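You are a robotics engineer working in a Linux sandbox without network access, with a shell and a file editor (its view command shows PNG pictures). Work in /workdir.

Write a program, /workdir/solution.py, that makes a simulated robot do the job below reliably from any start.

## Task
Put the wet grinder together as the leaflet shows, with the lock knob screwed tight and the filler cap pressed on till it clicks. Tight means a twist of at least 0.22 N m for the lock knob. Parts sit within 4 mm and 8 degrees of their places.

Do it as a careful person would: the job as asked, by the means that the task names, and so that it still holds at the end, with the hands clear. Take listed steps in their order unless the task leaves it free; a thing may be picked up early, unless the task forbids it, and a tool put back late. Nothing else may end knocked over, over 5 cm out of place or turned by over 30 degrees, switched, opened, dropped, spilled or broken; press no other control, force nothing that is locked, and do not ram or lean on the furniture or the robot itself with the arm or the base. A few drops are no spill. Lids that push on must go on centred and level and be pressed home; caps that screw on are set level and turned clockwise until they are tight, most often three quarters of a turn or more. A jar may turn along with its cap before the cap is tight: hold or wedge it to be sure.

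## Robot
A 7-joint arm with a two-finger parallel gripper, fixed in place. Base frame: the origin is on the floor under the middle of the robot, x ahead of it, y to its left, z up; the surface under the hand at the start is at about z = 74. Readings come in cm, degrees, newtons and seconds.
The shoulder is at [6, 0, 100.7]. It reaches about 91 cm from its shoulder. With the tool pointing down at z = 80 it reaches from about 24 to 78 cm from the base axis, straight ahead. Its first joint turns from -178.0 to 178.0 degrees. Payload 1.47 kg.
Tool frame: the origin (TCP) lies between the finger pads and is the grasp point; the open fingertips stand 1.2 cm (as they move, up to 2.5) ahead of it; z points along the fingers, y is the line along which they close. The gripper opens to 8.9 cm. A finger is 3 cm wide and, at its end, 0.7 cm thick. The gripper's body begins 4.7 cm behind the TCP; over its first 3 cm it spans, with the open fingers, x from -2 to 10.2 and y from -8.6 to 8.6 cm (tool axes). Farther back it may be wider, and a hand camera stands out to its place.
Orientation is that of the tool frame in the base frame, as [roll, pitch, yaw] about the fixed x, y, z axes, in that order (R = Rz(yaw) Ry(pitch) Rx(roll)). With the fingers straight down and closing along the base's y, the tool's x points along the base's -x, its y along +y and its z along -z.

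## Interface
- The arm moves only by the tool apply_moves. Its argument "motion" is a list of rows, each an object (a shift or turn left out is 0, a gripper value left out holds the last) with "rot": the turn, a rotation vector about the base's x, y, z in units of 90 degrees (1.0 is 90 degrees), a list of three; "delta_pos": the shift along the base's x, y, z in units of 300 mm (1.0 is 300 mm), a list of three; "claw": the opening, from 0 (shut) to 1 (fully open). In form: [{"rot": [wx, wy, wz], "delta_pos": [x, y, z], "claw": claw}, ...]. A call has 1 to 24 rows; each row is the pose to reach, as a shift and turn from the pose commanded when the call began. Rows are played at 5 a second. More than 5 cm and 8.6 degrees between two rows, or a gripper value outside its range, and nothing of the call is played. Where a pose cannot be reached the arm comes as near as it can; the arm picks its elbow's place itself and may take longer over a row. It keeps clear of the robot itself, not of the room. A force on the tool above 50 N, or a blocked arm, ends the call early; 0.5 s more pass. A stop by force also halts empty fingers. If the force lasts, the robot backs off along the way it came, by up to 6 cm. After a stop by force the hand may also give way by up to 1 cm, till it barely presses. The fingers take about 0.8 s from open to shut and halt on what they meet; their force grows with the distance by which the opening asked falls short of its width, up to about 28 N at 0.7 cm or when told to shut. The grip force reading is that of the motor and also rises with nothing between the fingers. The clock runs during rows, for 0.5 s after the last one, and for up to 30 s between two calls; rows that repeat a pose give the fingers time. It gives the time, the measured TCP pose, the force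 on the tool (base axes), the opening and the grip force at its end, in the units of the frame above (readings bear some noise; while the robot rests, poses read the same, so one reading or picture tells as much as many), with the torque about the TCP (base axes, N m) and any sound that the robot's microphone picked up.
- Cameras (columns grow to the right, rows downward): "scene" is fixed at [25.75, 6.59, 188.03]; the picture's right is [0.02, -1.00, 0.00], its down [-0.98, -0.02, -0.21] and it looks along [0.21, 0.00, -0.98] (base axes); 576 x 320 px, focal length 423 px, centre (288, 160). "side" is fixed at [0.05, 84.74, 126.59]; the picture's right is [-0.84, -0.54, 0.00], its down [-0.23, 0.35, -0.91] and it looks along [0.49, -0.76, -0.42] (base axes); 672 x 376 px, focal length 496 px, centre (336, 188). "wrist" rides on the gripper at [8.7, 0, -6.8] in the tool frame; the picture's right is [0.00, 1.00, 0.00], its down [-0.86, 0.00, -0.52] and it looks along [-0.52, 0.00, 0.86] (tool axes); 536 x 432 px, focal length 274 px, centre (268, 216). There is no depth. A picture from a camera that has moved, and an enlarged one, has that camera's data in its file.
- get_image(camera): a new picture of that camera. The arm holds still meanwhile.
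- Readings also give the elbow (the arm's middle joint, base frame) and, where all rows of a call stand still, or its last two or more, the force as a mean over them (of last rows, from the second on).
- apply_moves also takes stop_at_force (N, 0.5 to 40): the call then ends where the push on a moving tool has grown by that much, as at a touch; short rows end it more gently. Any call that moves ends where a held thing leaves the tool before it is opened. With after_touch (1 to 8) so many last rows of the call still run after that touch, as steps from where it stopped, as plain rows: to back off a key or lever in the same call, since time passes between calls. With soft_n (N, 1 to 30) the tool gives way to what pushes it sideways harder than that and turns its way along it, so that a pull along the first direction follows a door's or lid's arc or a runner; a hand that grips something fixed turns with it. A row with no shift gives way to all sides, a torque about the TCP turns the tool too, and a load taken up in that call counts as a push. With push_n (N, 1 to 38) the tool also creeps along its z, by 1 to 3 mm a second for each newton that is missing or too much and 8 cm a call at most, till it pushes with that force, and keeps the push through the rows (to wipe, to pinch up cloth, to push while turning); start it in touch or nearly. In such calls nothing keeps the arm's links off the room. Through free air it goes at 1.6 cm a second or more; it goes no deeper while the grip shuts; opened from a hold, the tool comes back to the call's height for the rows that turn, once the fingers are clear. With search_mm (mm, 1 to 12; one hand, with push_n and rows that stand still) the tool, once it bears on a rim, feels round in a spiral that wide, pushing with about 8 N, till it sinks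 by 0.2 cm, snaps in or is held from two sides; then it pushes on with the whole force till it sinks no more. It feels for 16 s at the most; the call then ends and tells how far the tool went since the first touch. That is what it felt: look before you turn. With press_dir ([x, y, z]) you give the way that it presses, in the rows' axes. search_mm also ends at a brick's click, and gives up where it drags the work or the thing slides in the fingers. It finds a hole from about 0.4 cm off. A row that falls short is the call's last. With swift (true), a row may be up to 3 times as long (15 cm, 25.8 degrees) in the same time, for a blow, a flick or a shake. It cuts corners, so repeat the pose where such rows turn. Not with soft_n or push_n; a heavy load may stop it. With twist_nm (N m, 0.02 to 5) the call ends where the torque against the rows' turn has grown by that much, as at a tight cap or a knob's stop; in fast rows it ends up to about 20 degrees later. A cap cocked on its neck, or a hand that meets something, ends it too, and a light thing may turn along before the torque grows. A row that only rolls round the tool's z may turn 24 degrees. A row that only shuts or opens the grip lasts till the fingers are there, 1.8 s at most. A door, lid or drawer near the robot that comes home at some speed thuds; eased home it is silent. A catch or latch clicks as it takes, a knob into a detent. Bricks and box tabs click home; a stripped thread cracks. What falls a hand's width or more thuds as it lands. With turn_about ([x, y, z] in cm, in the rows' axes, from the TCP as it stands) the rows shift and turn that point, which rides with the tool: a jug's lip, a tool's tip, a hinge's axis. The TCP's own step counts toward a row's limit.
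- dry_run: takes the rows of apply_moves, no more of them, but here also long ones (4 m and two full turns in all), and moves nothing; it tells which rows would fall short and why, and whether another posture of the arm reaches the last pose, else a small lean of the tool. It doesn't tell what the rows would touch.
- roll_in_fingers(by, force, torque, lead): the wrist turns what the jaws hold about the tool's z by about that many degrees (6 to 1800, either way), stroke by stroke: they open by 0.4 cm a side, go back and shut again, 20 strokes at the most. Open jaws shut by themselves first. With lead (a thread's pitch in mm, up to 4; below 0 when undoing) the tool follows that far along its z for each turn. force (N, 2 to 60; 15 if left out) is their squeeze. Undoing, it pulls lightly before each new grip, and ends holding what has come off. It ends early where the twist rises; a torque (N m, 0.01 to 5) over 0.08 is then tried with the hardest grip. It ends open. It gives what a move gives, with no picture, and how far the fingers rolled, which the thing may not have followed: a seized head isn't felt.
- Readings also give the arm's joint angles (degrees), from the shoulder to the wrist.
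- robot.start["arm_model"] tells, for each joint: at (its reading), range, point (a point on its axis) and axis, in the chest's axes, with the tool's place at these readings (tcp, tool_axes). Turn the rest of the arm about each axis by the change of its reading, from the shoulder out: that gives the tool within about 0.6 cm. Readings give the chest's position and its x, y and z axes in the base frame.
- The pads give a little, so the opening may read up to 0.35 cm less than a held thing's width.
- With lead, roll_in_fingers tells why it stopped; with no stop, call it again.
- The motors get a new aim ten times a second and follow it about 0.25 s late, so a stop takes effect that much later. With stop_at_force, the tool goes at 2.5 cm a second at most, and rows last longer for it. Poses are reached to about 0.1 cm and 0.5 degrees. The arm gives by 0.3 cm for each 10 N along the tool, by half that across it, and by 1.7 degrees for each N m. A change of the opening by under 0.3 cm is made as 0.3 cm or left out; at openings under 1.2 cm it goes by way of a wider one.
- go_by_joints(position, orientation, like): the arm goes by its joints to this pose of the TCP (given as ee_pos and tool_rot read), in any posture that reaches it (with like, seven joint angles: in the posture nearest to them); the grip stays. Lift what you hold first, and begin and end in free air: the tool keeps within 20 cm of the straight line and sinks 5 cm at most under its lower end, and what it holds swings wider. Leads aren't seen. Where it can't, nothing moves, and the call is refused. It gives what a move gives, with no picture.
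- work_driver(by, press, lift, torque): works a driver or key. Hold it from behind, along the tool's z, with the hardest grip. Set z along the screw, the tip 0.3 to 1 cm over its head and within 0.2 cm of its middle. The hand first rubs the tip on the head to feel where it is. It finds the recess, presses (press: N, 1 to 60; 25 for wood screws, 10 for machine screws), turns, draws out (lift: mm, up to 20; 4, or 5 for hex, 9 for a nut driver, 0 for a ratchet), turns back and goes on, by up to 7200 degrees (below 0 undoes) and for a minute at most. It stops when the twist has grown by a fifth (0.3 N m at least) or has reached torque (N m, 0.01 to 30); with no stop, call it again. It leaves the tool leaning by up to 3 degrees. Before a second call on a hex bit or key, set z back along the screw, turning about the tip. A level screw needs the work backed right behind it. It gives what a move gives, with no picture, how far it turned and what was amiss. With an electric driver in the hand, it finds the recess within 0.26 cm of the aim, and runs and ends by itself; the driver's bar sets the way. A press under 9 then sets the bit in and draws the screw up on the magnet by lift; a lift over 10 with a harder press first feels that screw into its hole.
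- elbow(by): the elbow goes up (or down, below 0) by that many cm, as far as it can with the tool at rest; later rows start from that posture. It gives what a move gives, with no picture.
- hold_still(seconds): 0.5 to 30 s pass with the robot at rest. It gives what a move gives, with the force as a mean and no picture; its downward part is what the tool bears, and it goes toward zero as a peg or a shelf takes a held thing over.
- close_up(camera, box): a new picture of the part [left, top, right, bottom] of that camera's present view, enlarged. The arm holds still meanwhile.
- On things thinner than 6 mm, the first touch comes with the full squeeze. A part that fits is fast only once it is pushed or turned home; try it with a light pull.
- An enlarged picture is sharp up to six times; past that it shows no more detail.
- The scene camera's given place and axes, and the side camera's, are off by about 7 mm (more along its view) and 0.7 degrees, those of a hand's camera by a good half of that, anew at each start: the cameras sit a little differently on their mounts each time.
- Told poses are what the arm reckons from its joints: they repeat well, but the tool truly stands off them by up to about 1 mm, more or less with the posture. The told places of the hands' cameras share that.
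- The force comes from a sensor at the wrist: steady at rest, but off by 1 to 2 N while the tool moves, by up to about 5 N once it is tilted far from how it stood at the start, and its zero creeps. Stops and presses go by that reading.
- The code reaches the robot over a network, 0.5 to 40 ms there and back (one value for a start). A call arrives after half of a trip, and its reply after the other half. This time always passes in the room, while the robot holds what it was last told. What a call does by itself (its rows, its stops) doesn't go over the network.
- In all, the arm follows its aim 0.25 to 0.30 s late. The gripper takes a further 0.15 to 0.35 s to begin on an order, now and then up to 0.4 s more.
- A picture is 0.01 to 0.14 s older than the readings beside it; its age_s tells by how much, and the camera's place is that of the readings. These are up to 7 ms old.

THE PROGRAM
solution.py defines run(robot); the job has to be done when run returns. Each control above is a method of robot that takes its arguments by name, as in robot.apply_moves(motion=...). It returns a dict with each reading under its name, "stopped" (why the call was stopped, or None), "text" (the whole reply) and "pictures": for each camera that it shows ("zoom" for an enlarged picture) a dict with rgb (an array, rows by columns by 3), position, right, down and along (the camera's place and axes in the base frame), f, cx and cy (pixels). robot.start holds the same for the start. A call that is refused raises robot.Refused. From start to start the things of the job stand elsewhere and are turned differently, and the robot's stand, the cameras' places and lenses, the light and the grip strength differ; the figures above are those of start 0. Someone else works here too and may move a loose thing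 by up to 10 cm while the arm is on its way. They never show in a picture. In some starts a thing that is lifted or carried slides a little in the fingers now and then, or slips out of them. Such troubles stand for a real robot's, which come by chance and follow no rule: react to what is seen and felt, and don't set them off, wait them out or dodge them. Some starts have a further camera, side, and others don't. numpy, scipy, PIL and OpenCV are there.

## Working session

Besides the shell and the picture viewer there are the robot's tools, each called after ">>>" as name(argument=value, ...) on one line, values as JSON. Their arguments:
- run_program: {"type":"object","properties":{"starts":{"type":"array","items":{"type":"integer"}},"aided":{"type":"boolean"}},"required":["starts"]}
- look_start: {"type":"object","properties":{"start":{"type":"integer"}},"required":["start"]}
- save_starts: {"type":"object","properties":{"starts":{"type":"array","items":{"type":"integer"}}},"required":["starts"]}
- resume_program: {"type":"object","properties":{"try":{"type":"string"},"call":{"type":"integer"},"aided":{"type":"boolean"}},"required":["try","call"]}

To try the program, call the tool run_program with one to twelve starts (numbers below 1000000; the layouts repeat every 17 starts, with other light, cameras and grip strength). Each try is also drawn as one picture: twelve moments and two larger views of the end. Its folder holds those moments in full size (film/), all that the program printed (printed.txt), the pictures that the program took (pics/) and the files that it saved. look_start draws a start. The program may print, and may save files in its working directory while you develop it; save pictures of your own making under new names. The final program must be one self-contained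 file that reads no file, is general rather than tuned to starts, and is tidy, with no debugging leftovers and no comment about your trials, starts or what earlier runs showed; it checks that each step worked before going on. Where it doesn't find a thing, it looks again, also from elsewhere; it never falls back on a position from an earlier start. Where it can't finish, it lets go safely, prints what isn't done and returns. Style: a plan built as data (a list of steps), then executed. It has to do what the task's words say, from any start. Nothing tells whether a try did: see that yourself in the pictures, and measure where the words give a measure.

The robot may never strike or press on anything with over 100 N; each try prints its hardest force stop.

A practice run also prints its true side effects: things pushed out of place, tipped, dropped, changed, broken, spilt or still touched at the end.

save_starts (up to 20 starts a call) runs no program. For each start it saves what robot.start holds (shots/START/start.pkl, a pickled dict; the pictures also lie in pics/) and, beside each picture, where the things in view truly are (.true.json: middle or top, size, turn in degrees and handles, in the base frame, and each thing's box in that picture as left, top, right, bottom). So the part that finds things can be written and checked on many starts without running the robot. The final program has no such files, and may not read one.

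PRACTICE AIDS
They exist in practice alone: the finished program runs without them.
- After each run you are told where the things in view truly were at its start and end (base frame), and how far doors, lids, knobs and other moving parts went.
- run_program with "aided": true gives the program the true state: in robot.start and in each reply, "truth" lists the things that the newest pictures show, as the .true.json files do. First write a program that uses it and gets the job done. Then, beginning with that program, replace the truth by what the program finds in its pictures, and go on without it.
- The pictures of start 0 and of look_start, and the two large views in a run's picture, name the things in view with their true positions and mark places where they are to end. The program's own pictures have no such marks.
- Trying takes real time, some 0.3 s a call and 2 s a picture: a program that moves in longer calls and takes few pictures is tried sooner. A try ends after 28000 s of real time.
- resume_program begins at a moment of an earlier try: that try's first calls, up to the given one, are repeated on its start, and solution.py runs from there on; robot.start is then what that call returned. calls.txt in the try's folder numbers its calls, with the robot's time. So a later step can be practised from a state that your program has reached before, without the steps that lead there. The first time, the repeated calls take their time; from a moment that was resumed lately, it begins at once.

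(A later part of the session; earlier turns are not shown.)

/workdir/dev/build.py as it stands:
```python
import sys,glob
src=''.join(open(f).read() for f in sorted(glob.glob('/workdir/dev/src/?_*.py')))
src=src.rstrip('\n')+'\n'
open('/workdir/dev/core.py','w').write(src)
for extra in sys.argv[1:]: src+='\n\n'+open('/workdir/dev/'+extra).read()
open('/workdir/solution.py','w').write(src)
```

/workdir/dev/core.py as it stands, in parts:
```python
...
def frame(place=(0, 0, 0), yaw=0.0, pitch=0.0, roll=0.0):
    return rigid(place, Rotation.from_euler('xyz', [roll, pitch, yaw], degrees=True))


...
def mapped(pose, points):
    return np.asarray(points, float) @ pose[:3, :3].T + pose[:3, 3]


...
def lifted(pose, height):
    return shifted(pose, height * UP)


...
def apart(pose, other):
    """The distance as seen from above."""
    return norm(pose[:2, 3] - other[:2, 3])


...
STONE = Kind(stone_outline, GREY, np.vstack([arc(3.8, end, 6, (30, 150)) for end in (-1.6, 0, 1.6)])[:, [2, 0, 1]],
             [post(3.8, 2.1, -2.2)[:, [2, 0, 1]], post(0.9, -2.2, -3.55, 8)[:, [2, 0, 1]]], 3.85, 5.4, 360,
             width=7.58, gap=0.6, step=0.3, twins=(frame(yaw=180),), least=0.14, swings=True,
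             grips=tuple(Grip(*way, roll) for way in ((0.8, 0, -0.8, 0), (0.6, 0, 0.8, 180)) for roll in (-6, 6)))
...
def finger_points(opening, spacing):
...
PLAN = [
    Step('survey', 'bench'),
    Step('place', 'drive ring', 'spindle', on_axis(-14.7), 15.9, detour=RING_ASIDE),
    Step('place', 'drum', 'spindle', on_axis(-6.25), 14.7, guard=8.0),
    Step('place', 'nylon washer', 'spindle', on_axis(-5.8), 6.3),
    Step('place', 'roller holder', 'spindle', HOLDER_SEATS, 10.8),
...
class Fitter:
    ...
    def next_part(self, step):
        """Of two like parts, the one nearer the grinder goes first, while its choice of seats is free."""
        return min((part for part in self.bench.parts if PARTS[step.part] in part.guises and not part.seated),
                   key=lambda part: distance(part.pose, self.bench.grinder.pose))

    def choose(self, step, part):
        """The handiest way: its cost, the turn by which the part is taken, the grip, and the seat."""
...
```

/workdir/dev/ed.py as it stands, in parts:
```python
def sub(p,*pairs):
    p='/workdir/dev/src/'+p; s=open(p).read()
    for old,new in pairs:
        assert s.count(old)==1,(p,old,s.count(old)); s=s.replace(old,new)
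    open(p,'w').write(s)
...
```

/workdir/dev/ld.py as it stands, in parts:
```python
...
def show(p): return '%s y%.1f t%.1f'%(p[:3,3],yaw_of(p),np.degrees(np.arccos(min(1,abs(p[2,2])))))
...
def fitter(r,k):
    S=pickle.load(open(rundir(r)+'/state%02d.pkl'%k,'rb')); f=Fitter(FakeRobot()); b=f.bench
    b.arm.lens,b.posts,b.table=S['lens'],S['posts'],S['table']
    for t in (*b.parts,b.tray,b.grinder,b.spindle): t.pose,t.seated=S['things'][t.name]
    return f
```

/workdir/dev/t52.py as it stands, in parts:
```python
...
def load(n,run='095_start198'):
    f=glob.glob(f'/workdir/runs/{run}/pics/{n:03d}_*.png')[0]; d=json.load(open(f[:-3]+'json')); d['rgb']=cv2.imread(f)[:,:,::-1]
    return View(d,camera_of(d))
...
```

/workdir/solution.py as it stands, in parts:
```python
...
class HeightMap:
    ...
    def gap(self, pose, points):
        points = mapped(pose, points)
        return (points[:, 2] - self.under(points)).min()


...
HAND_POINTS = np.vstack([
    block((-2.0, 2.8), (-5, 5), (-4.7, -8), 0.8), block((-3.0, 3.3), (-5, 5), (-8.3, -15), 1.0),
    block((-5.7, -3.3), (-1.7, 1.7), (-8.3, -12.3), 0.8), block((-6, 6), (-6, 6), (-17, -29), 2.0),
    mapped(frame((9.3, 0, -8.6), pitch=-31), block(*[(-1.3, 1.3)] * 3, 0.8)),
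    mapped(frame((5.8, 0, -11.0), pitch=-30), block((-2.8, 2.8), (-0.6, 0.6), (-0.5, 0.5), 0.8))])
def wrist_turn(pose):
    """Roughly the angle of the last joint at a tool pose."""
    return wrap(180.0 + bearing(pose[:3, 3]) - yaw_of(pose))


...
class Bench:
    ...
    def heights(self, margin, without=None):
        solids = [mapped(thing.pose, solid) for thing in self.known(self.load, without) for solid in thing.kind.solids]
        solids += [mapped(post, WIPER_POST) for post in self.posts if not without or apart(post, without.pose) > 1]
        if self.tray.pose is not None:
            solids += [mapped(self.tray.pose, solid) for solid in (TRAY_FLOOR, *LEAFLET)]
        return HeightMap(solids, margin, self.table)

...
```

```bash
cd /workdir/dev; sed -n 1,260p src/f_work.py
```

```text
# ---------------------------------------------------------------- the plan

PARTS = {'drive ring': RING, 'drum': DRUM, 'nylon washer': WASHER, 'roller holder': HOLDER,
         'first stone': STONE, 'second stone': STONE, 'first wiper': WIPER, 'second wiper': WIPER,
         'pressure plate': PLATE, 'spring': SPRING, 'lock knob': KNOB, 'lid': LID, 'filler cap': CAP}


@dataclass(frozen=True)
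class Step:
    action: str                 # the method of Fitter that does it
    part: str
    guide: str = ''             # the thing from which the seat is measured
    seats: tuple = ()           # poses of the part in the guide's frame; any free one will do
    entry: float = 0.0          # the part first meets the others this far above its seat
    guard: float = 4.0          # the force, in N, that counts as a touch
    play: float = 0.4           # a touch this far above the seat counts as home
    grips: tuple = ()           # in place of the kind's own
    detour: Optional['Step'] = None     # where to set the part down first if there is little room to grip it


def on_axis(height, yaw=0.0):
    return (frame(height * UP, yaw),)


def either_side(angle, radius, height):
    return tuple(frame(yaw=a) @ frame((radius, 0, height)) for a in (angle, angle + 180))


def tipped(angle, y=0.0):
    """The drum rolled about a point of its underside, in its own frame."""
    return frame((0, y, -DRUM.height), roll=angle) @ frame((0, -y, DRUM.height))


# Screwing the knob down drags the holder a little clockwise, so it is set ahead by that much.
HOLDER_SEATS = on_axis(-4.9, 3.0)
RING_ASIDE = Step('place', 'drive ring', 'spindle', (frame((0, -7.0, -14.7)),), grips=leaning(0.95, 1.0))

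# A stone has small flats round it: set down on one, it does not roll off and turn the holder.  Its cradle holds it
# on an edge between two flats.  A disturbed stone is first stood in the open, where it comes to rest on a flat;
# one that has toppled is laid there, taken aslant and turned through a right angle.
HALF_FLAT = 6.0
STONE_SEATS = tuple(seat @ frame(roll=side * HALF_FLAT) for seat in either_side(90, 5.75, -4.1) for side in (-1, 1))
STAND_ASIDE = Step('place', 'stone', 'clearing', tuple(frame(3.8 * UP, yaw) for yaw in range(0, 360, 30)))
LAY_ASIDE = Step('place', 'stone', 'clearing', on_axis(4.3))
STAND_UP = Step('place', 'stone', 'clearing', tuple(frame(3.8 * UP, pitch=pitch) for pitch in (-90, 90)),
                grips=(Grip(3.0, -48, -0.7), Grip(2.9, -56, -0.8)))

PLAN = [
    Step('survey', 'bench'),
    Step('place', 'drive ring', 'spindle', on_axis(-14.7), 15.9, detour=RING_ASIDE),
    Step('place', 'drum', 'spindle', on_axis(-6.25), 14.7, guard=8.0),
    Step('place', 'nylon washer', 'spindle', on_axis(-5.8), 6.3),
    Step('place', 'roller holder', 'spindle', HOLDER_SEATS, 10.8),
    Step('align', 'roller holder', 'spindle', HOLDER_SEATS, grips=(Grip(0.75),)),
    Step('place', 'first stone', 'roller holder', STONE_SEATS, 6.2),
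    Step('place', 'second stone', 'roller holder', STONE_SEATS, 6.2),
    Step('place', 'first wiper', 'roller holder', either_side(0, 3.6, -1.0), 3.9, guard=6.0, play=0.2),
    Step('place', 'second wiper', 'roller holder', either_side(0, 3.6, -1.0), 3.9, guard=6.0, play=0.2),
    Step('place', 'pressure plate', 'spindle', on_axis(-3.2), 4.9),
    Step('place', 'spring', 'spindle', on_axis(-1.4), 3.2),
    Step('place', 'lock knob', 'spindle', on_axis(1.66), 0.7, guard=3.0, play=0.3),
    Step('tighten', 'lock knob', 'spindle', on_axis(0.85), 0.8, grips=(Grip(1.5),)),
    Step('place', 'lid', 'spindle', on_axis(3.2), 1.5),
    Step('place', 'filler cap', 'lid', on_axis(0.3), 1.1, guard=12.0),
    Step('press', 'filler cap', 'lid', on_axis(0.3), guard=16.0),
]

ATTEMPTS = 8            # at each step
FIRM = 0.5              # N m at which a brisk stroke on the knob ends
TIGHT = 0.33            # N m that the knob must then hold
LEVER = 0.018           # the twist, in N m, that the fingers bring to bear for each N of their squeeze
THREAD_LEAD = 0.125
STROKE = 240.0
FIRM_GRIP = 24.5        # N; enough to carry the drum upright
MOST_ROLL, MOST_LEAN = 0.22, 0.65       # of the hand as it takes a part that lies askew, as sines
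DRUM_LEAN = 24.0
RUB = 0.2
LEEWAY = 0.35           # how far from its seat a part may be seen
HUB_DEPTH = 0.18        # what looks like the washer but lies deeper than this is the drum's bare hub
IN_PLACE = (0.3, 0.3, 0.05, 0, 0, 4)        # the slack of a part whose height is known
SEATED = (0.1, 0.1, 0.4, 1, 1, 4)
ON_SHAFT = (0.03, 0.03, 0.4, 0.3, 0.3, 0)
IN_HAND = (0.1, 0.1, 0.1, 2, 2, 2)          # the slack of a part between the fingers
SLIDING = (0.02, 0.02, 0.5, 0.3, 0.3, 0.3)  # of one that may have slid down
SHIFTING = (0.1, 0.1, 0.3, 0.5, 0.5, 0.5)   # or sideways too
SWINGING = (0.1, 0.1, 0.3, 3, 3, 2)         # and of one that may also have turned
HEAVY = (DRUM, *STONES, LID)


# ---------------------------------------------------------------- doing a step

class Fitter:
    def __init__(self, robot):
        self.things = {name: Thing(name, kind) for name, kind in PARTS.items()}
        self.bench = Bench(robot, list(self.things.values()))
        self.arm = self.bench.arm
        self.things.update(spindle=self.bench.spindle, clearing=self.bench.clearing)
        self.as_seen = None     # how the camera saw the held part when the fingers had just shut

    def next_part(self, step):
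        """Of two like parts, the one nearer the grinder goes first, while its choice of seats is free."""
        return min((part for part in self.bench.parts if PARTS[step.part] in part.guises and not part.seated),
                   key=lambda part: distance(part.pose, self.bench.grinder.pose))

    def choose(self, step, part):
        """The handiest way: its cost, the turn by which the part is taken, the grip, and the seat."""
        bench, kind, guide = self.bench, part.kind, self.things[step.guide].pose
        tight, roomy = bench.heights(0.15, part), bench.heights(0.5, part)
        fingers = np.vstack([finger_points(kind.width + more, 0.35) for more in (0.5, kind.gap)])

        def cost(tool, rise, retreat=0.0):
            if not (comfortable(tool) and reachable(lifted(tool @ frame(-retreat * UP), rise))):
                return np.inf
            if abs(tool[2, 1]) > MOST_ROLL or kind in DISCS and norm(tool[:2, 2]) > MOST_LEAN:
                return np.inf
            if tight.gap(tool, fingers) < 0.05 or tight.gap(tool, HAND_POINTS) < 0.3:
                return np.inf
            cramped = 1.5 * (roomy.gap(tool, fingers) < 0.05) + 5 * (roomy.gap(tool, HAND_POINTS) < 0.6)
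            return abs(wrist_turn(tool)) / 100 + abs(tool[2, 1]) + cramped

        seats = [seat for seat in step.seats if not any(
            other.seated and other.kind is kind and distance(other.pose, guide @ seat) < 2 for other in bench.parts)]
        seats = [swung(seat, seat[:3, 3], yaw_of(turn) * UP) for seat in seats for turn in kind.alike()]
        grips, options = step.grips or kind.grips, []
        for grip in grips:
            tool = kind.tool(grip)
            taking, turn = min(((cost(part.pose @ turn @ tool, grip.depth + 3.5), turn) for turn in kind.alike()),
                               key=lambda option: option[0])
            placing, seat = min(((cost(guide @ seat @ tool, max(step.entry, 6.0), 3.0), seat) for seat in seats),
                                key=lambda option: option[0])
            first_choice = next(other for other in grips if other.heading == grip.heading)
            awkward = abs(grip.pitch - first_choice.pitch) / 5 + 4 * (grip.depth < 0.5)
            options.append((taking + placing + awkward, turn, grip, seat))
        return min(options, key=lambda option: option[0])

    def confirm(self, part, top_view):
        """Measure a part once more from where the hand waits above it."""
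        view, kind = self.arm.look(part.place, part.kind.size), part.kind
        seen, quality = refind(view, kind, part.pose, 0.5, IN_PLACE, 3)
        pose = fit([top_view, view], kind, part.pose, kind.slack, 0.2, seeds=[part.pose, seen])[0]
        if quality < 0.45 or distance(pose, part.pose) > 0.6:
            raise Trouble('it is not where it was')
        part.pose = pose

    def pick(self, part, grip, top_view):
        bench, arm, kind, tool = self.bench, self.arm, part.kind, part.kind.tool(grip)
        above = grip.depth + (3.8 if kind is STONE else 0.0)
        arm.grip(kind.width + kind.gap)
        bench.travel(lifted(part.pose @ tool, above + 3.0))
        if not (kind is WASHER and bench.in_drum(part.pose)):       # there the spindle hides it
            self.confirm(part, top_view)
        goal = part.pose @ tool
        arm.creep(lifted(goal, above + 1.2), 0.6)
        arm.settle(lifted(goal, above + 0.4))
        if arm.creep(goal, 0.3, force=5) and distance(arm.tool, goal) > 0.3:
            raise Trouble('the fingers met something on the way down')
        arm.grip(0)
        part.disturbed = True
        if abs(arm.opening - kind.width) > 0.35:
            raise Trouble('the fingers did not close on it')
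        off = inv(arm.tool) @ goal
        bench.load, arm.holding, arm.sounds, arm.wary = part, arm.opening, '', False
        bench.held = nudge([off[0, 3], 0, off[2, 3], 0, turn_between(np.eye(4), off)[1], 0]) @ inv(tool)
        pose, quality, _ = fit([arm.look(part.place, kind.size)], kind, arm.tool @ bench.held, IN_HAND, 0.15)
        self.as_seen = inv(arm.tool) @ pose if quality > 0.4 else bench.held

    def check_hold(self, touched=False):
        """Allow for any slide of the part between the fingers: the simplest motion that explains the picture."""
        bench, tool, kind = self.bench, self.arm.tool, self.bench.load.kind
        before, across = tool @ self.as_seen, tool[:3, 1]
        place, rising = before[:3, 3], UP - across[2] * across
        view = self.arm.look(place, kind.size + 1.0)
        view = view.toned(vivid) if kind is WIPER else view
        down, sideways = kind.slide
        plumb = place + np.arange(-down, 0.31, 0.06)[:, None] * rising
        plane = (plumb[:, None] + np.arange(-sideways, sideways + 0.01, 0.06)[:, None] * tool[:3, 0]).reshape(-1, 3)
        motions = [(1.2, [0], plumb, SLIDING)]
        if kind.swings:
            motions += [(1.4, range(-30, 31, 2), band, SWINGING) for band in np.array_split(plane, 5)]
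        elif touched or kind in HEAVY:
            motions.append((1.4, [0], plane, SHIFTING))
        guesses = [(1.0, before, IN_HAND), (1.1, before, SLIDING)]
        for handicap, angles, places, slack in motions:
            turns = [nudge([0, 0, 0, *angle * across]) @ shifted(before, -place) for angle in angles]
            guesses += [(handicap, start, slack) for _, start in search(view, kind, turns, places, 0.08)]
        best, now = 0.1, before
        for handicap, start, slack in guesses:
            pose, quality, _ = fit([view], kind, start, slack, 0.12)
            merit = quality * likeness(view, kind, pose) / handicap
            if quality > 0.4 and merit > best:
                best, now = merit, pose
        if distance(now, before) > 0.1 or kind.swings and norm(turn_between(before, now)) > 2.5:
            now = inv(tool) @ now
            bench.held, self.as_seen = now @ inv(self.as_seen) @ bench.held, now

    def overlook(self, thing, tool):
        """A close picture of a thing from above, with the hand turned as nearly like tool as it can be."""
        bench, room, bulk = self.bench, self.bench.heights(2.0), self.bench.bulk()
        for turn, far in product((0, 25, -25, 50, -50, 90, -90, 135, -135, 180), range(13, 28)):
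            lookout = bench.sighting(thing.place, frame(yaw=turn) @ tool, (0, -0.44 * far, 0.9 * far))
            if comfortable(lookout) and room.gap(lookout, bulk) > 2.0:
                bench.travel(lookout)
                break
        return self.arm.look(thing.place, thing.kind.size)

    def sight(self, guide, tool):
        """Measure the guide afresh, with the hand turned as it will be at the seat."""
        pose, quality = refind(self.overlook(guide, tool), guide.kind, guide.pose,
                               0.6, (0.3, 0.3, 0.01, 0, 0, 4 * (guide.kind is HOLDER)), 9)
        if quality < 0.5:
            raise Trouble(f'the {guide.name} is not where it was')
        guide.pose = pose

    def lift(self, part):
        """Take up the load; gives the angle by which it is tipped, which eases it for a weak grip."""
        arm, lean = self.arm, 0.0
        if part.kind is DRUM and arm.state['grasp_force'] < FIRM_GRIP:
            side = np.sign(mapped(inv(part.pose), self.bench.grinder.place)[1])
            lean, shares = side * DRUM_LEAN, (1 - np.cos(np.linspace(0, np.pi, 15)[1:])) / 2
            arm.play([part.pose @ tipped(lean * share, -10.2 * side) @ inv(part.pose) @ arm.aim for share in shares])
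        arm.move(lifted(arm.aim, 2.5), 0.6)
        return lean

    def carry(self, pose):
        """Bring the held part to a pose, looking at it before it passes over anything and at the end."""
        bench, speed = self.bench, 2.0 if self.bench.load.kind in HEAVY else 3.0
        for waypoint in bench.route(pose @ inv(bench.held))[:-1][:1]:
            self.arm.move(waypoint, speed)
            self.check_hold()
        bench.travel(pose @ inv(bench.held), speed)
        self.check_hold()

    def straighten(self, step, seat, lean):
        """Right the tipped drum as it goes over the stud, then let it rub on the shaft, which bears part of it."""
        depths = np.linspace(0.2, step.entry - 0.8, 24)
        path = [lifted(seat, step.entry - depth) @ frame((0, np.interp(depth, (6.3, 7.5), (0, RUB)), 0))
                @ tipped(np.interp(depth, (0, 4.4), (lean, 0))) @ inv(self.bench.held) for depth in depths]
        self.arm.play(path, stop_at_force=18)

    def lower(self, step, seat):
        """Go down till the part is home, feeling for the way where the part, and not the hand, catches."""
        arm, feels = self.arm, 0

        def short():
            return (arm.tool @ self.bench.held - seat)[2, 3]

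        for _ in range(9):
            before = short()
            arm.creep(lifted(arm.aim, -0.45 - before), 0.2, force=step.guard)
            if short() > step.play and before - short() < 0.1:
                self.check_hold(touched=True)
                if short() > step.play:
                    if feels == 2 or self.bench.heights(0.15).gap(arm.tool, HAND_POINTS) < 0.3:
                        return False
                    arm.feel(10)
                    feels += 1
            if short() <= step.play:
                return True
        return False
```

```bash
cd /workdir/dev; sed -n 261,490p src/f_work.py; cat dbg.py x_stop.py t58.py
```

```text
    def insert(self, step, seat, lean=0.0):
        """Carry the held part over a seat and lower it; if it does not go home, draw it up again."""
        arm, over = self.arm, lifted(seat @ tipped(lean), step.entry)
        self.carry(lifted(over, self.bench.load.kind.berth + 0.5))
        over = over @ inv(self.bench.held)
        arm.move(lifted(over, 1.3), 1.0)
        arm.settle(lifted(over, 0.4))
        if lean:
            self.straighten(step, seat, lean)
        home = self.lower(step, seat)
        if not home:
            arm.creep(lifted(arm.aim, 2.5 + (over - arm.aim)[2, 3]), 0.4)
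        return home

    def release(self, part, pose):
        self.arm.grip(part.kind.width + part.kind.gap)
        self.bench.load, part.pose = None, pose
        if part.kind is FLAT_STONE and abs(pose[2, 2]) < 0.5:
            part.kind, part.pose = STONE, frame(mapped(pose, -2.0 * UP), angle_of(-pose[:3, 2]))
        self.withdraw(3.0)

    def withdraw(self, height):
        if self.arm.creep(self.arm.aim @ frame((0, 0, -height)), 0.5, force=8):
            raise Trouble('the fingers caught on something')

    def sits(self, part):
        """Whether a part is seen where it should be, at a second look from above if need be."""
        def seen(view):
            if kind is WASHER and (part.pose - fit([view], kind, part.pose, ON_SHAFT, 0.35)[0])[2, 3] > HUB_DEPTH:
                return False
            pose, quality = refind(view, kind, part.pose, 0.5, SEATED, 30 if kind is KNOB else 6)
            return quality * likeness(view, kind, pose) > least and distance(pose, part.pose) < LEEWAY

        kind, least = part.kind, {STONE: 0.1, SPRING: 0.25, KNOB: 0.25}.get(part.kind, 0.17)
        return seen(self.arm.look(part.place, kind.size + 0.5)) or seen(self.overlook(part, self.arm.tool))

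    def fell_home(self, step, part):
        """Whether a part that was last seen over a seat sits there now."""
        last_seen = part.pose
        for seat in step.seats:
            part.pose = self.things[step.guide].pose @ seat
            if apart(part.pose, last_seen) < 3.0 and self.sits(part):
                return True
        part.pose = last_seen
        return False

    def next_leg(self, step, part):
        """The step itself, or what has to be done with the part before it."""
        def lies_at(leg):
            return apart(part.pose, self.things[leg.guide].pose @ leg.seats[0]) < 3.0

        if part.kind in STONES and part.disturbed:
            self.bench.choose_clearing(part)
            if part.kind is FLAT_STONE:
                return STAND_UP if lies_at(LAY_ASIDE) else LAY_ASIDE
            if not lies_at(STAND_ASIDE):
                return STAND_ASIDE
            part.pose = frame(part.place, yaw_of(part.pose), roll=HALF_FLAT)
        if step.detour and not lies_at(step.detour) and self.choose(step, part)[0] > 1.5:
            return step.detour
        return step

    def transfer(self, step, part, top_view):
        """Take a part from where it lies to a seat."""
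        bench, arm, guide, kind = self.bench, self.arm, self.things[step.guide], part.kind
        cost, turn, grip, seat = self.choose(step, part)
        if cost == np.inf:
            raise Trouble('there is no room to grip it')
        part.pose = part.pose @ turn
        self.pick(part, grip, top_view)
        lean = self.lift(part)
        for _ in range(3):
            if step.entry and kind not in (DRUM, LID):
                self.sight(guide, guide.pose @ seat @ inv(bench.held))
            if self.insert(step, guide.pose @ seat, lean):
                break
        else:
            raise Trouble('it does not go on')
        self.release(part, guide.pose @ seat)
        arm.move(lifted(arm.aim, grip.depth + 2.0 + 3.8 * (kind is STONE)))

    def fetch(self, step, part):
        """Bring a part to its seat, by as many legs as that takes, and see that it sits there."""
        for _ in range(5):
            top_view = self.bench.locate(part)
            leg = self.next_leg(step, part)
            self.transfer(leg, part, top_view)
            if leg is step:
                break
        if leg is not step or not self.sits(part):
            raise Trouble('it does not sit in its place')

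    def reach_round(self, goal, opening):
        """Bring the open fingers down round a seated part."""
        self.arm.grip(opening)
        self.bench.travel(lifted(goal, 4.0))
        self.arm.creep(lifted(goal, 2.3), 0.6)
        self.arm.settle(lifted(goal, 1.9))
        if self.arm.creep(goal, 0.3, force=5):
            raise Trouble('the fingers met something on the way down')

    # The actions of the plan.

    def survey(self, _):
        self.bench.survey()

    def place(self, step):
        part = self.next_part(step)
        if not self.fell_home(step, part):
            self.fetch(step, part)
        part.seated = True

    def align(self, step):
        """Turn the holder within its play on the spindle till its pegs lie along the grinder."""
        arm, holder, tool, opening = self.arm, self.things[step.part], HOLDER.tool(step.grips[0]), 4.3
        seat = min((self.things[step.guide].pose @ step.seats[0] @ turn for turn in HOLDER.alike()),
                   key=lambda pose: abs(wrist_turn(pose @ tool)))
        for tolerance in (1.2, 1.2, 2.0, 3.0):
            self.sight(holder, seat @ tool)
            error = wrap(2 * (yaw_of(seat) - yaw_of(holder.pose))) / 2
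            if abs(error) < tolerance:
                return
            self.reach_round(seat @ frame(yaw=-error) @ tool, opening)
            arm.grip(0)
            arm.roll(error, 1.5, twist_nm=0.5)
            arm.grip(opening)
            self.withdraw(3.0)
            holder.pose = seat
        raise Trouble('it does not stay in line')

    def tighten(self, step):
        """Turn the knob as firmly as the fingers can, briskly so that it drags little, then try it slowly."""
        def meets(twist, angle, step_angle):
            arm.grip(0)
            twist = min(twist, LEVER * arm.state['grasp_force'])
            stopped = arm.roll(-angle, step_angle, THREAD_LEAD * angle / 360, twist_nm=twist)
            firm = stopped and 'torque' in arm.state['stopped']
            arm.grip(opening)
            return firm

        arm, knob = self.arm, self.things[step.part]
        seat, opening = self.things[step.guide].pose @ step.seats[0], KNOB.width + KNOB.gap
        wound = frame(seat[:3, 3], bearing(seat[:3, 3]) + 180 + STROKE / 2) @ KNOB.tool(step.grips[0])
        self.reach_round(lifted(wound, step.entry), opening)
        for _ in range(16):
            if meets(FIRM, STROKE, 15.5) and meets(TIGHT, 4.0, 0.6):
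                knob.pose = frame(seat[:3, 3], yaw_of(arm.tool))
                self.withdraw(step.grips[0].depth + 5.0)
                if not self.sits(knob):
                    raise Trouble('it jams before it is down')
                return
            arm.roll((yaw_of(wound) - yaw_of(arm.aim) + 20) % 360 - 20, 20)
        raise Trouble('the knob does not get tight')

    def press(self, step):
        """Press the cap with the fingertips if it has not clicked yet."""
        arm, cap = self.arm, self.things[step.part]
        if 'snap' in arm.sounds:
            return
        goal = hand(cap.place + fingertip(2.0) * UP, bearing(cap.place) + 180)
        arm.grip(2.0)
        self.bench.travel(lifted(goal, 3.0))
        arm.creep(lifted(goal, 0.8), 0.5)
        arm.creep(lifted(goal, -0.9), 0.1, force=step.guard)
        self.withdraw(5.0)
        if 'snap' not in arm.sounds:
            raise Trouble('it does not click')

    # When something goes wrong.

    def untwist(self):
        """Where the arm has wound itself up, take the easy posture again, high above everything."""
        arm, joints = self.arm, self.arm.state['joint angles']
        if abs(joints[2]) > 75 or abs(joints[4]) > 110:
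            top = at_ease(bearing(arm.tool[:3, 3]))
            with suppress(Trouble):
                self.bench.travel(top)
            if arm.tool[2, 3] > TABLE + 30:
                arm.unwind(top)

    def recover(self):
        """Get the hand free after a mishap, leaving the part where it can be taken again."""
        bench, arm, part = self.bench, self.arm, self.bench.load
        arm.wary = True
        if "near the robot's body" in (arm.state['stopped'] or ''):
            arm.call('elbow', by=-2)
        if part and arm.holding:
            self.untwist()
            self.check_hold(touched=True)
            if self.insert(Step('place', part.name, entry=3.0), part.pose):
                self.release(part, part.pose)
        elif part:
            pose = arm.tool @ bench.held
            self.release(part, frame((*pose[:2, 3], bench.level(part.kind, pose[:3, 3])), yaw_of(pose)))
        else:
            arm.grip(arm.opening + 1.0)
            self.withdraw(3.0)

    def free_hand(self):
        for _ in range(3):
            with suppress(Trouble):
                self.recover()
            if not self.bench.load:
                return
        raise Trouble('the part in the hand cannot be put down')

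    def carry_out(self, step):
        for _ in range(ATTEMPTS):
            try:
                self.untwist()
                return getattr(self, step.action)(step)
            except Trouble as trouble:
                print(f'{step.action} {step.part}: {trouble}')
                self.free_hand()
        raise Trouble(f'could not {step.action} the {step.part}')

    def stand_clear(self):
        """Let go of anything still held, on whatever lies below it, and draw the hand back."""
        arm = self.arm
        if self.bench.load:
            with suppress(Trouble):
                arm.creep(lifted(arm.aim, TABLE - arm.aim[2, 3]), 0.5, force=4)
            self.release(self.bench.load, arm.tool @ self.bench.held)
        self.bench.travel(at_ease(bearing(arm.tool[:3, 3])))
import pickle, time, traceback
np.set_printoptions(precision=2, suppress=True, linewidth=220)
LOG=open('log.txt','w',buffering=1); COUNT=[0]; TRUTH={}
def log(*a): print(*a,file=LOG)
_vinit=View.__init__
def _init(self,picture,mount,tool=None,opening=0.0):
    _vinit(self,picture,mount,tool,opening); COUNT[0]+=1; self.id=COUNT[0]
    d={k:v for k,v in picture.items() if k!='rgb'}; d['jpg']=cv2.imencode('.jpg',picture['rgb'],[1,95])[1]
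    pickle.dump((d,mount,tool,opening),open('v%03d.pkl'%self.id,'wb'))
View.__init__=_init
NAMES={id(v):k for k,v in list(globals().items()) if isinstance(v,Kind)}
_lk=likeness
def likeness(view,kind,pose,coloured=False):
    r=_lk(view,kind,pose,coloured); LK[0]=r; return r
LK=[0]
FITS=open('fits.pkl','wb')
def show(p): return '%s y%.1f t%.1f'%(p[:3,3],yaw_of(p),np.degrees(np.arccos(min(1,abs(p[2,2])))))
_fit=fit
def fit(views,kind,pose,*a,**k):
    r=_fit(views,kind,pose,*a,**k); n=NAMES.get(id(kind),'?')
    log('   fit',n,[v.id for v in views],show(r[0]),'d',(r[0]-pose)[:3,3],'q%.2f'%r[1])
    pickle.dump((n,[v.id for v in views],pose,r),FITS); FITS.flush()
    return r
_call=Arm.call; NCALL=[0]
def call(self,control,aim=None,**k):
    NCALL[0]+=1
    try: return _call(self,control,aim,**k)
    finally:
        r=self.state; extra=[l for l in r['text'].split('\n') if not l.startswith(('time_s','ee_pos','tool_rot','force:','moment','width','grasp_f','joint','elbow','chest'))]
        log('  ',r['time_s'],control[:5],len(k.get('motion',[])),{a:b for a,b in k.items() if a not in('motion','like','position','orientation')} or '',r['ee_pos'],r['tool_rot'],'F',r['force'],'M',r['moment'],'w',r['width'],r['grasp_force'],'J',np.round(r['joint angles']).astype(int)[[2,4,6]],' '.join(extra)[:200])
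Arm.call=call
def traced(cls,name):
    f=getattr(cls,name)
    def g(self,*a,**k):
        log('>',name,*[getattr(x,'part',None) or getattr(x,'name','') for x in a if isinstance(x,(Step,Thing))],'calls',NCALL[0],'views',COUNT[0])
        h0=self.bench.held if name=='check_hold' else None
        try: r=f(self,*a,**k)
        except Trouble as e: log('!',name,e,'lk %.2f'%LK[0]); raise
        if name=='sits': log('  SEEN',r,'lk %.2f'%LK[0])
        if name=='choose': log('  chose',round(r[0],2),yaw_of(r[1]).round(),r[2],yaw_of(r[3]).round())
        if name=='check_hold' and self.bench.held is not h0: log('  SLIDE',self.bench.load.name,(self.bench.held-h0)[:3,3],turn_between(h0,self.bench.held))
        if name=='pick':
            b=self.bench
            log('  HELD',b.load.name,name,b.held[:3,3],'seen-held',None if self.as_seen is None else ((self.as_seen-b.held)[:3,3],turn_between(b.held,self.as_seen)))
        if name=='see_held' and r is not None and len(a)>1: log('  SLIDE',self.bench.load.name,(r-a[0])[:3,3],turn_between(a[0],r))
        if name=='calibrate': log('  mount',self.arm.lens[:3,3],self.spindle.place)
        return r
    setattr(cls,name,g)
_carry=Fitter.carry_out
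def carry_out(self,step):
    b=self.bench; k=PLAN.index(step)-1
    if k<0: return _carry(self,step)
    if k<globals().get('_K',0): return
    if k>globals().get('_STOP',99): raise Trouble('stop')
    pickle.dump(dict(things={n:(t.pose,t.seated) for n,t in {**self.things,'tray':b.tray,'grinder':b.grinder}.items()},lens=b.arm.lens,posts=b.posts,table=b.table,vacated=b.vacated),open('state%02d.pkl'%k,'wb'))
    log('STEP',k,step.action,step.part,'robot calls',RC[0])
    return _carry(self,step)
Fitter.carry_out=carry_out
RC=[0]
class Counting:
    def __init__(s,r): s._r=r
    def __getattr__(s,n):
        f=getattr(s._r,n)
        if n in('start','Refused'): return f
        def g(**k): RC[0]+=1; return f(**k)
        return g
for n in 'recover transfer choose pick check_hold sight lift straighten lower align tighten press release sits'.split(): traced(Fitter,n)
for n in 'survey calibrate locate find'.split(): traced(Bench,n)
_run=run
def run(robot):
    try: _run(Counting(robot))
    except Exception: traceback.print_exc(file=LOG); print(traceback.format_exc()[-400:])
_STOP=0
from ld import *
for r in sys.argv[1:]:
    f=fitter(r,6); b=f.bench; st=PLAN[7]; part=f.next_part(st); kind=STONE
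    print(r,show(part.pose),'holder',show(f.things['roller holder'].pose), 'choose',f.choose(st,part)[::2])
    tight=b.heights(0.15,part); fingers=np.vstack([finger_points(kind.width+m,0.35) for m in (0.5,kind.gap)])
    guide=f.things[st.guide].pose
    for g in kind.grips:
        def rep(tool,rise,retreat=0): return 'wt %4.0f roll %5.2f comf %d reach %d st %s f %.2f h %.2f'%(wrist_turn(tool),tool[2,1],comfortable(tool),reachable(lifted(tool@frame(-retreat*UP),rise)),np.round(stretch(tool),1),tight.gap(tool,fingers),tight.gap(tool,HAND_POINTS))
        print(' ',g,'take',rep(part.pose@kind.tool(g),g.depth+3.5))
        for s in st.seats:
            if not any(o.seated and o.kind is kind and distance(o.pose,guide@s)<2 for o in b.parts): print('       seat',rep(guide@s@kind.tool(g),6.2,3))
```

```bash
cd /workdir/dev; cat > x_stop.py <<'E'
_STOP=6
E
python build.py dbg.py x_stop.py; wc -l /workdir/solution.py
```

```text
1668 /workdir/solution.py
```

>>> run_program(starts=[206])

```text
start 206: the program ran to its end; ended at 466 s after 270 calls; force stops 0; side effects: none; picture: runs/104_start206/film.png
truly, at the start (base frame, cm): wet grinder middle [36.6, -33.9, 85.6], turned -137.0 degrees; drive ring middle [31.8, -58.0, 75.0], turned -135.0 degrees; grinder drum middle [50.9, -12.0, 79.4], turned -135.0 degrees; nylon washer middle [23.7, -66.1, 75.4], turned -135.0 degrees; roller holder middle [24.4, -52.7, 77.3], turned -135.0 degrees; roller stone middle [14.6, -41.3, 78.2], turned -135.0 degrees; batter wiper middle [19.3, -46.5, 77.7], turned 135.0 degrees; roller stone middle [8.0, -47.9, 78.2], turned -135.0 degrees; batter wiper middle [13.6, -52.1, 77.7], turned 135.0 degrees; pressure plate middle [18.2, -59.5, 75.2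], turned -135.0 degrees; steel spring middle [27.0, -62.1, 75.3], turned -135.0 degrees; drum lid middle [71.0, -28.5, 77.9], turned -138.0 degrees; lock knob middle [36.8, -63.6, 75.5], turned -135.0 degrees; filler cap middle [29.8, -70.1, 75.1], turned -135.0 degrees; teal tray middle [21.6, -55.5, 76.7], turned -135.0 degrees
truly, at the end (base frame, cm): wet grinder middle [36.6, -33.9, 85.6], turned -137.0 degrees; drive ring middle [33.3, -30.3, 82.1], turned -95.0 degrees; grinder drum middle [33.2, -30.4, 88.1], turned -154.0 degrees; nylon washer middle [33.2, -30.3, 91.3], turned -104.0 degrees; roller holder middle [33.2, -30.3, 89.4], turned -133.0 degrees; roller stone middle [36.7, -26.7, 88.3], turned 47.0 degrees; batter wiper middle [19.3, -46.5, 77.7], turned 135.0 degrees; roller stone middle [29.8, -34.1, 88.3], turned -133.0 degrees; batter wiper middle [13.6, -52.1, 77.7], turned 135.0 degrees; pressure plate middle [18.2, -59.5, 75.2], turned -135.0 degrees; steel spring middle [27.0, -62.1, 75.3], turned -135.0 degrees; drum lid middle [71.0, -28.5, 77.9], turned -138.0 degrees; lock knob middle [36.8, -63.6, 75.5], turned -135.0 degrees; filler cap middle [29.8, -70.1, 75.1], turned -135.0 degrees
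Giving up: stop.  Not done: place first wiper, place second wiper, place pressure plate, place spring, place lock knob, tighten lock knob, place lid, place filler cap, press filler cap
```

```bash
cd /workdir/dev; python build.py; md5sum ../solution.py; python t58.py 104:206 99:189; grep -n "chose" ../runs/104_start206/log.txt; cat ../runs/103_start206/printed.txt; tail -60 ../runs/103_start206/calls.txt | cut -c1-150
```

```text
7a19cf290b94abd895a738dfc1781d47  ../solution.py
104:206 [  7.47 -48.34  78.23] y-135.5 t0.0 holder [ 33.2  -30.29  92.38] y136.9 t0.0 choose (np.float64(3.94385460554244), Grip(depth=0.8, pitch=0, offset=-0.8, heading=0, roll=6))
  Grip(depth=0.8, pitch=0, offset=-0.8, heading=0, roll=-6) take wt -132 roll -0.10 comf 1 reach 1 st [42.4 42.3] f 0.09 h 5.86
       seat wt -102 roll -0.21 comf 1 reach 1 st [41.7 39.2] f -2.29 h 2.79
       seat wt -102 roll  0.00 comf 1 reach 1 st [36.3 33.8] f 0.22 h 2.38
  Grip(depth=0.8, pitch=0, offset=-0.8, heading=0, roll=6) take wt -132 roll  0.10 comf 1 reach 1 st [38.4 38.3] f 2.42 h 7.98
       seat wt -102 roll -0.00 comf 1 reach 1 st [36.3 33.8] f 0.22 h 2.38
       seat wt -102 roll  0.21 comf 1 reach 1 st [30.8 28.8] f -2.29 h 2.50
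  Grip(depth=0.6, pitch=0, offset=0.8, heading=180, roll=-6) take wt   48 roll  0.10 comf 1 reach 1 st [42.4 42.3] f 0.29 h 7.01
       seat wt   78 roll  0.21 comf 1 reach 1 st [41.8 39.3] f -2.09 h -0.53
       seat wt   78 roll -0.00 comf 1 reach 1 st [36.4 33.8] f 0.42 h 0.38
  Grip(depth=0.6, pitch=0, offset=0.8, heading=180, roll=6) take wt   48 roll -0.10 comf 1 reach 1 st [38.4 38.3] f 2.61 h 8.18
       seat wt   78 roll  0.00 comf 1 reach 1 st [36.4 33.8] f 0.42 h 0.38
       seat wt   78 roll -0.21 comf 1 reach 1 st [30.9 28.8] f -2.09 h -0.53
99:189 [  7.55 -48.27  78.24] y-135.4 t0.0 holder [ 33.26 -30.28  92.39] y136.5 t0.0 choose (np.float64(3.9396065095660924), Grip(depth=0.8, pitch=0, offset=-0.8, heading=0, roll=6))
  Grip(depth=0.8, pitch=0, offset=-0.8, heading=0, roll=-6) take wt -132 roll -0.10 comf 1 reach 1 st [42.4 42.2] f 0.09 h 7.76
       seat wt -101 roll -0.21 comf 1 reach 1 st [41.7 39.2] f -2.29 h 2.79
       seat wt -101 roll  0.00 comf 1 reach 1 st [36.3 33.8] f 0.21 h 2.65
  Grip(depth=0.8, pitch=0, offset=-0.8, heading=0, roll=6) take wt -132 roll  0.10 comf 1 reach 1 st [38.3 38.2] f 2.42 h 7.98
       seat wt -101 roll -0.00 comf 1 reach 1 st [36.3 33.8] f 0.21 h 2.65
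       seat wt -101 roll  0.21 comf 1 reach 1 st [30.9 28.8] f -2.29 h 2.79
  Grip(depth=0.6, pitch=0, offset=0.8, heading=180, roll=-6) take wt   48 roll  0.10 comf 1 reach 1 st [42.4 42.2] f 0.29 h 7.96
       seat wt   79 roll  0.21 comf 1 reach 1 st [41.8 39.3] f -2.09 h -0.54
       seat wt   79 roll -0.00 comf 1 reach 1 st [36.4 33.8] f 0.41 h 0.38
  Grip(depth=0.6, pitch=0, offset=0.8, heading=180, roll=6) take wt   48 roll -0.10 comf 1 reach 1 st [38.3 38.2] f 2.61 h 8.18
       seat wt   79 roll  0.00 comf 1 reach 1 st [36.4 33.8] f 0.41 h 0.38
       seat wt   79 roll -0.21 comf 1 reach 1 st [30.9 28.8] f -2.09 h -0.54
164:  chose inf 0.0 Grip(depth=0.8, pitch=39, offset=1.15, heading=0.0, roll=0.0) 132.0
167:  chose 0.84 42.0 Grip(depth=0.95, pitch=0.0, offset=0.0, heading=0.0, roll=0.0) 156.0
215:  chose 0.54 114.0 Grip(depth=0.8, pitch=39, offset=1.15, heading=0.0, roll=0.0) 132.0
266:  chose 5.05 168.0 Grip(depth=4.14, pitch=-27, offset=-0.08, heading=0.0, roll=0.0) -180.0
328:  chose 1.55 102.0 Grip(depth=0.6, pitch=0.0, offset=0.0, heading=0.0, roll=0.0) -180.0
380:  chose 0.31 0.0 Grip(depth=1.6, pitch=0.0, offset=0.0, heading=0.0, roll=0.0) -177.0
442:  chose 3.76 0.0 Grip(depth=0.8, pitch=0, offset=-0.8, heading=0, roll=6) -90.0
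512:  chose 3.94 0.0 Grip(depth=0.8, pitch=0, offset=-0.8, heading=0, roll=6) 90.0
place second stone: there is no room to grip it
place second stone: there is no room to grip it
place second stone: there is no room to grip it
place second stone: there is no room to grip it
place second stone: there is no room to grip it
place second stone: there is no room to grip it
place second stone: there is no room to grip it
place second stone: there is no room to grip it
Giving up: could not place the second stone.  Not done: place second stone, place first wiper, place second wiper, place pressure plate, place spring, place lock knob, tighten lock knob, place lid, place filler cap, press filler cap
212 374.1 s apply_moves
213 375.4 s apply_moves
214 375.4 s close_up
215 376.9 s apply_moves
216 376.9 s close_up
217 378.9 s apply_moves
218 380.4 s apply_moves
219 380.4 s close_up
220 382.4 s apply_moves
221 383.3 s apply_moves
222 384.3 s apply_moves
223 389.6 s apply_moves
224 392.6 s apply_moves
225 394.0 s apply_moves
226 395.9 s apply_moves
227 397.2 s apply_moves
228 397.2 s close_up
229 398.7 s apply_moves
230 402.4 s apply_moves
231 404.4 s apply_moves
232 404.4 s get_image
233 404.5 s close_up
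234 406.0 s apply_moves
235 407.9 s apply_moves
236 409.9 s apply_moves
237 409.9 s get_image
238 410.1 s close_up
239 411.2 s apply_moves
240 412.9 s apply_moves
241 414.9 s apply_moves
242 414.9 s get_image
243 415.0 s close_up
244 416.1 s apply_moves
245 418.1 s apply_moves
246 420.1 s apply_moves
247 420.1 s get_image
248 420.2 s close_up
249 421.3 s apply_moves
250 423.2 s apply_moves
251 425.2 s apply_moves
252 425.2 s get_image
253 425.3 s close_up
254 426.4 s apply_moves
255 428.1 s apply_moves
256 430.1 s apply_moves
257 430.1 s get_image
258 430.2 s close_up
259 431.3 s apply_moves
260 433.1 s apply_moves
261 435.0 s apply_moves
262 435.0 s get_image
263 435.1 s close_up
264 436.3 s apply_moves
265 438.2 s apply_moves
266 440.2 s apply_moves
267 440.2 s get_image
268 440.3 s close_up
269 441.4 s apply_moves
270 443.1 s apply_moves
271 455.3 s apply_moves
```

```bash
cd /workdir/dev; cat > t59.py <<'E'
from ld import *
f=fitter('104:206',6); b=f.bench; st=PLAN[7]; part=f.next_part(st); kind=STONE
H=f.things['roller holder']; H0=H.pose.copy()
print('drum',show(f.things['drum'].pose),'spindle',show(b.spindle.pose))
for dy in (-6,-3,0,3,6):
    row=[]
    for dx in (-0.25,-0.15,-0.08,0,0.08,0.15,0.25):
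        H.pose=H0@frame((0,dx,0),dy)
        row.append('%.1f'%f.choose(st,part)[0])
    print(dy,row)
H.pose=H0
P0=part.pose.copy()
for dy in (-12,-6,-3,0,3,6,12,180):
    row=[]
    for dz in (-0.15,0,0.15):
        part.pose=lifted(P0@frame(yaw=dy),dz); row.append('%.1f'%f.choose(st,part)[0])
    print('stone',dy,row)
E
python t59.py; cat ld.py | head -60; ls ../runs/103_start206/pics | tail -60 | tr '\n' ' '; cat ../runs/103_start206/pics/306_zoom.json
```

```text
drum [ 33.26 -30.28  91.02] y133.9 t0.0 spindle [ 33.22 -30.26  97.28] y-46.1 t0.0
-6 ['3.9', '3.9', '3.9', '3.9', '3.9', 'inf', 'inf']
-3 ['3.9', '3.9', '3.9', '3.9', '3.9', 'inf', 'inf']
0 ['3.9', '3.9', '3.9', '3.9', 'inf', 'inf', 'inf']
3 ['4.0', '4.0', '4.0', '4.0', '4.0', 'inf', 'inf']
6 ['4.0', '4.0', '4.0', '4.0', '4.0', 'inf', 'inf']
stone -12 ['3.8', '3.8', '3.8']
stone -6 ['3.9', '3.9', '3.9']
stone -3 ['3.9', '3.9', '3.9']
stone 0 ['3.9', '3.9', '3.9']
stone 3 ['4.0', '4.0', '4.0']
stone 6 ['4.0', '4.0', '4.0']
stone 12 ['4.1', '4.1', '4.1']
stone 180 ['3.1', '3.1', '3.1']
import sys,glob,pickle,os
sys.path.insert(0,'/workdir/dev')
from core import *
import core
np.set_printoptions(precision=2, suppress=True, linewidth=220)
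def rundir(r):
    a,_,b=str(r).partition(':'); return glob.glob('/workdir/runs/%03d_start%s'%(int(a),b or '*'))[0]
def V(r,i):
    d,m,t,o=pickle.load(open(rundir(r)+'/v%03d.pkl'%i,'rb')); d['rgb']=cv2.imdecode(d['jpg'],1); v=View(d,m,t,o); v.id=i; return v
def fits(r):
    f=open(rundir(r)+'/fits.pkl','rb'); L=[]
    while True:
        try: L.append(pickle.load(f))
        except EOFError: return L
def overlay(v,items,W=300,text=''):
    im=v.rgb[:,:,::-1].astype(np.uint8).copy(); s=W/im.shape[1]; im=cv2.resize(im,(W,int(W*432/536)),interpolation=cv2.INTER_AREA); sc=np.array(im.shape[1::-1])/v.size
    for kind,pose,col in items:
        o=v.outline(kind,pose); P=mapped(pose,o[:,:3])
        for u,w in ((v.project(P)+.5)*sc-.5)[v.shows(P)]: cv2.circle(im,(int(u*16),int(w*16)),14,col,-1,cv2.LINE_AA,4)
    cv2.putText(im,text,(3,14),0,0.45,(0,255,255),1); return im
def sheet(l,n=6,out='/workdir/dev/m1.png'):
    while len(l)%n: l.append(np.zeros_like(l[0]))
    cv2.imwrite(out,np.vstack([np.hstack(l[i:i+n]) for i in range(0,len(l),n)]))
def show(p): return '%s y%.1f t%.1f'%(p[:3,3],yaw_of(p),np.degrees(np.arccos(min(1,abs(p[2,2])))))
class FakeRobot:
    def __init__(s,start=0): s.start=pickle.load(open('/workdir/shots/%d/start.pkl'%start,'rb'))
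def fitter(r,k):
    S=pickle.load(open(rundir(r)+'/state%02d.pkl'%k,'rb')); f=Fitter(FakeRobot()); b=f.bench
    b.arm.lens,b.posts,b.table=S['lens'],S['posts'],S['table']
    for t in (*b.parts,b.tray,b.grinder,b.spindle): t.pose,t.seated=S['things'][t.name]
    return f
201_zoom.json 201_zoom.png 205_zoom.json 205_zoom.png 207_zoom.json 207_zoom.png 210_zoom.json 210_zoom.png 221_zoom.json 221_zoom.png 225_zoom.json 225_zoom.png 228_wrist.json 228_wrist.png 229_zoom.json 229_zoom.png 236_zoom.json 236_zoom.png 242_zoom.json 242_zoom.png 249_zoom.json 249_zoom.png 251_zoom.json 251_zoom.png 254_zoom.json 254_zoom.png 264_zoom.json 264_zoom.png 268_wrist.json 268_wrist.png 269_zoom.json 269_zoom.png 273_wrist.json 273_wrist.png 274_zoom.json 274_zoom.png 279_wrist.json 279_wrist.png 280_zoom.json 280_zoom.png 284_wrist.json 284_wrist.png 285_zoom.json 285_zoom.png 289_wrist.json 289_wrist.png 290_zoom.json 290_zoom.png 294_wrist.json 294_wrist.png 295_zoom.json 295_zoom.png 300_wrist.json 300_wrist.png 301_zoom.json 301_zoom.png 305_wrist.json 305_wrist.png 306_zoom.json 306_zoom.png {"position": [7.42, -48.09, 96.76], "right": [-0.9994, -0.0339, -0.002], "down": [-0.0334, 0.9727, 0.2301], "along": [-0.0058, 0.23, -0.9732], "f": 734.7, "cx": 270.6, "cy": 393.3, "age_s": 0.126}
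```

```bash
cd /workdir/dev; cat > t60.py <<'E'
from ld import *
L=[]
for fn in sorted(glob.glob('/workdir/runs/*/state0[5-8].pkl')):
    if int(fn.split('/')[3][:3])<55: continue
    S=pickle.load(open(fn,'rb'))['things']
    if S['drum'][1] and S['roller holder'][1]: L.append((apart(S['drum'][0],S['roller holder'][0]),fn))
L.sort(); a=np.array([l[0] for l in L]); print(len(a),np.percentile(a,[50,75,90,95,99,100])); print(L[-6:])
f=fitter('104:206',6); b=f.bench; st=PLAN[7]; part=f.next_part(st); kind=STONE
H=f.things['roller holder']; D=f.things['drum']
fingers=np.vstack([finger_points(kind.width+m,0.35) for m in (0.5,kind.gap)])
for g in kind.grips:
  for s in st.seats[:2]:
    tool=s@kind.tool(g)
    if abs(tool[2,1])>0.1: continue
    P=mapped(tool,fingers); rim=(D.pose[2,3]+2.4)-H.pose[2,3]
    low=P[P[:,2]<rim+0.05]; r=norm(low[:,:2],axis=1); print(g,'max r below rim',r.max().round(3),low[r.argmax()],fingers[P[:,2]<rim+0.05][r.argmax()],'rim',rim)
E
python t60.py
```

```text
274 [0.04 0.06 0.08 0.08 0.1  0.11]
[(np.float64(0.09199187346584256), '/workdir/runs/057_start113/state07.pkl'), (np.float64(0.09277954026983723), '/workdir/runs/075_start146/state06.pkl'), (np.float64(0.09376164550946607), '/workdir/runs/075_start155/state08.pkl'), (np.float64(0.10725107837385017), '/workdir/runs/076_start158/state08.pkl'), (np.float64(0.10925465081465977), '/workdir/runs/102_start199/state08.pkl'), (np.float64(0.11017748454475584), '/workdir/runs/075_start154/state08.pkl')]
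Grip(depth=0.8, pitch=0, offset=-0.8, heading=0, roll=-6) max r below rim 9.583 [-7.59  5.85  0.84] [-0.9   7.59 -4.06] rim 1.0481412583446001
Grip(depth=0.8, pitch=0, offset=-0.8, heading=0, roll=6) max r below rim 9.583 [-7.59  5.85  0.84] [-0.9   7.59 -4.06] rim 1.0481412583446001
Grip(depth=0.6, pitch=0, offset=0.8, heading=180, roll=-6) max r below rim 9.583 [-7.59  5.85  1.04] [ 0.9  -7.59 -4.06] rim 1.0481412583446001
Grip(depth=0.6, pitch=0, offset=0.8, heading=180, roll=6) max r below rim 9.583 [-7.59  5.85  1.04] [ 0.9  -7.59 -4.06] rim 1.0481412583446001
```

```bash
cd /workdir/dev; cat > e1.py <<'E'
from ed import *
sub('f_work.py',
("""        tight, roomy = bench.heights(0.15, part), bench.heights(0.5, part)
""","""        bare, tight, roomy = (bench.heights(margin, part) for margin in (0.0, 0.15, 0.5))
"""),
("""            if tight.gap(tool, fingers) < 0.05 or tight.gap(tool, HAND_POINTS) < 0.3:
                return np.inf
            cramped = 1.5 * (roomy.gap(tool, fingers) < 0.05) + 5 * (roomy.gap(tool, HAND_POINTS) < 0.6)
            return abs(wrist_turn(tool)) / 100 + abs(tool[2, 1]) + cramped
""","""            if bare.gap(tool, fingers) < 0.05 or tight.gap(tool, HAND_POINTS) < 0.3:
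                return np.inf
            cramped = 30 * (tight.gap(tool, fingers) < 0.05) + 1.5 * (roomy.gap(tool, fingers) < 0.05)
            return abs(wrist_turn(tool)) / 100 + abs(tool[2, 1]) + cramped + 5 * (roomy.gap(tool, HAND_POINTS) < 0.6)
"""))
E
cat ed.py; python e1.py; python build.py; awk 'length>120' ../solution.py; python t59.py; cat build.py
```

```text
def sub(p,*pairs):
    p='/workdir/dev/src/'+p; s=open(p).read()
    for old,new in pairs:
        assert s.count(old)==1,(p,old,s.count(old)); s=s.replace(old,new)
    open(p,'w').write(s)
def between(p,a,b,new):
    p='/workdir/dev/src/'+p; s=open(p).read(); i=s.index(a); j=s.index(b,i) if b else len(s); open(p,'w').write(s[:i]+new+s[j:])
drum [ 33.26 -30.28  91.02] y133.9 t0.0 spindle [ 33.22 -30.26  97.28] y-46.1 t0.0
-6 ['3.9', '3.9', '3.9', '3.9', '3.9', '33.9', '33.9']
-3 ['3.9', '3.9', '3.9', '3.9', '3.9', '33.9', '33.9']
0 ['3.9', '3.9', '3.9', '3.9', '33.9', '33.9', '33.9']
3 ['4.0', '4.0', '4.0', '4.0', '4.0', '34.0', '34.0']
6 ['4.0', '4.0', '4.0', '4.0', '4.0', '34.0', '34.0']
stone -12 ['3.8', '3.8', '3.8']
stone -6 ['3.9', '3.9', '3.9']
stone -3 ['3.9', '3.9', '3.9']
stone 0 ['3.9', '3.9', '3.9']
stone 3 ['4.0', '4.0', '4.0']
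stone 6 ['4.0', '4.0', '4.0']
stone 12 ['4.1', '4.1', '4.1']
stone 180 ['3.1', '3.1', '3.1']
import sys,glob
src=''.join(open(f).read() for f in sorted(glob.glob('/workdir/dev/src/?_*.py')))
src=src.rstrip('\n')+'\n'
open('/workdir/dev/core.py','w').write(src)
for extra in sys.argv[1:]: src+='\n\n'+open('/workdir/dev/'+extra).read()
open('/workdir/solution.py','w').write(src)
```

```bash
cd /workdir/dev; cp ../solution.py clean_105.py; rm -rf src_105; cp -r src src_105; md5sum ../solution.py; df -h /workdir | tail -1
```

```text
416d0ee6886f32ab9001949556cc7bf6  ../solution.py
/dev/vda        252G   14G   68G  17% /
```

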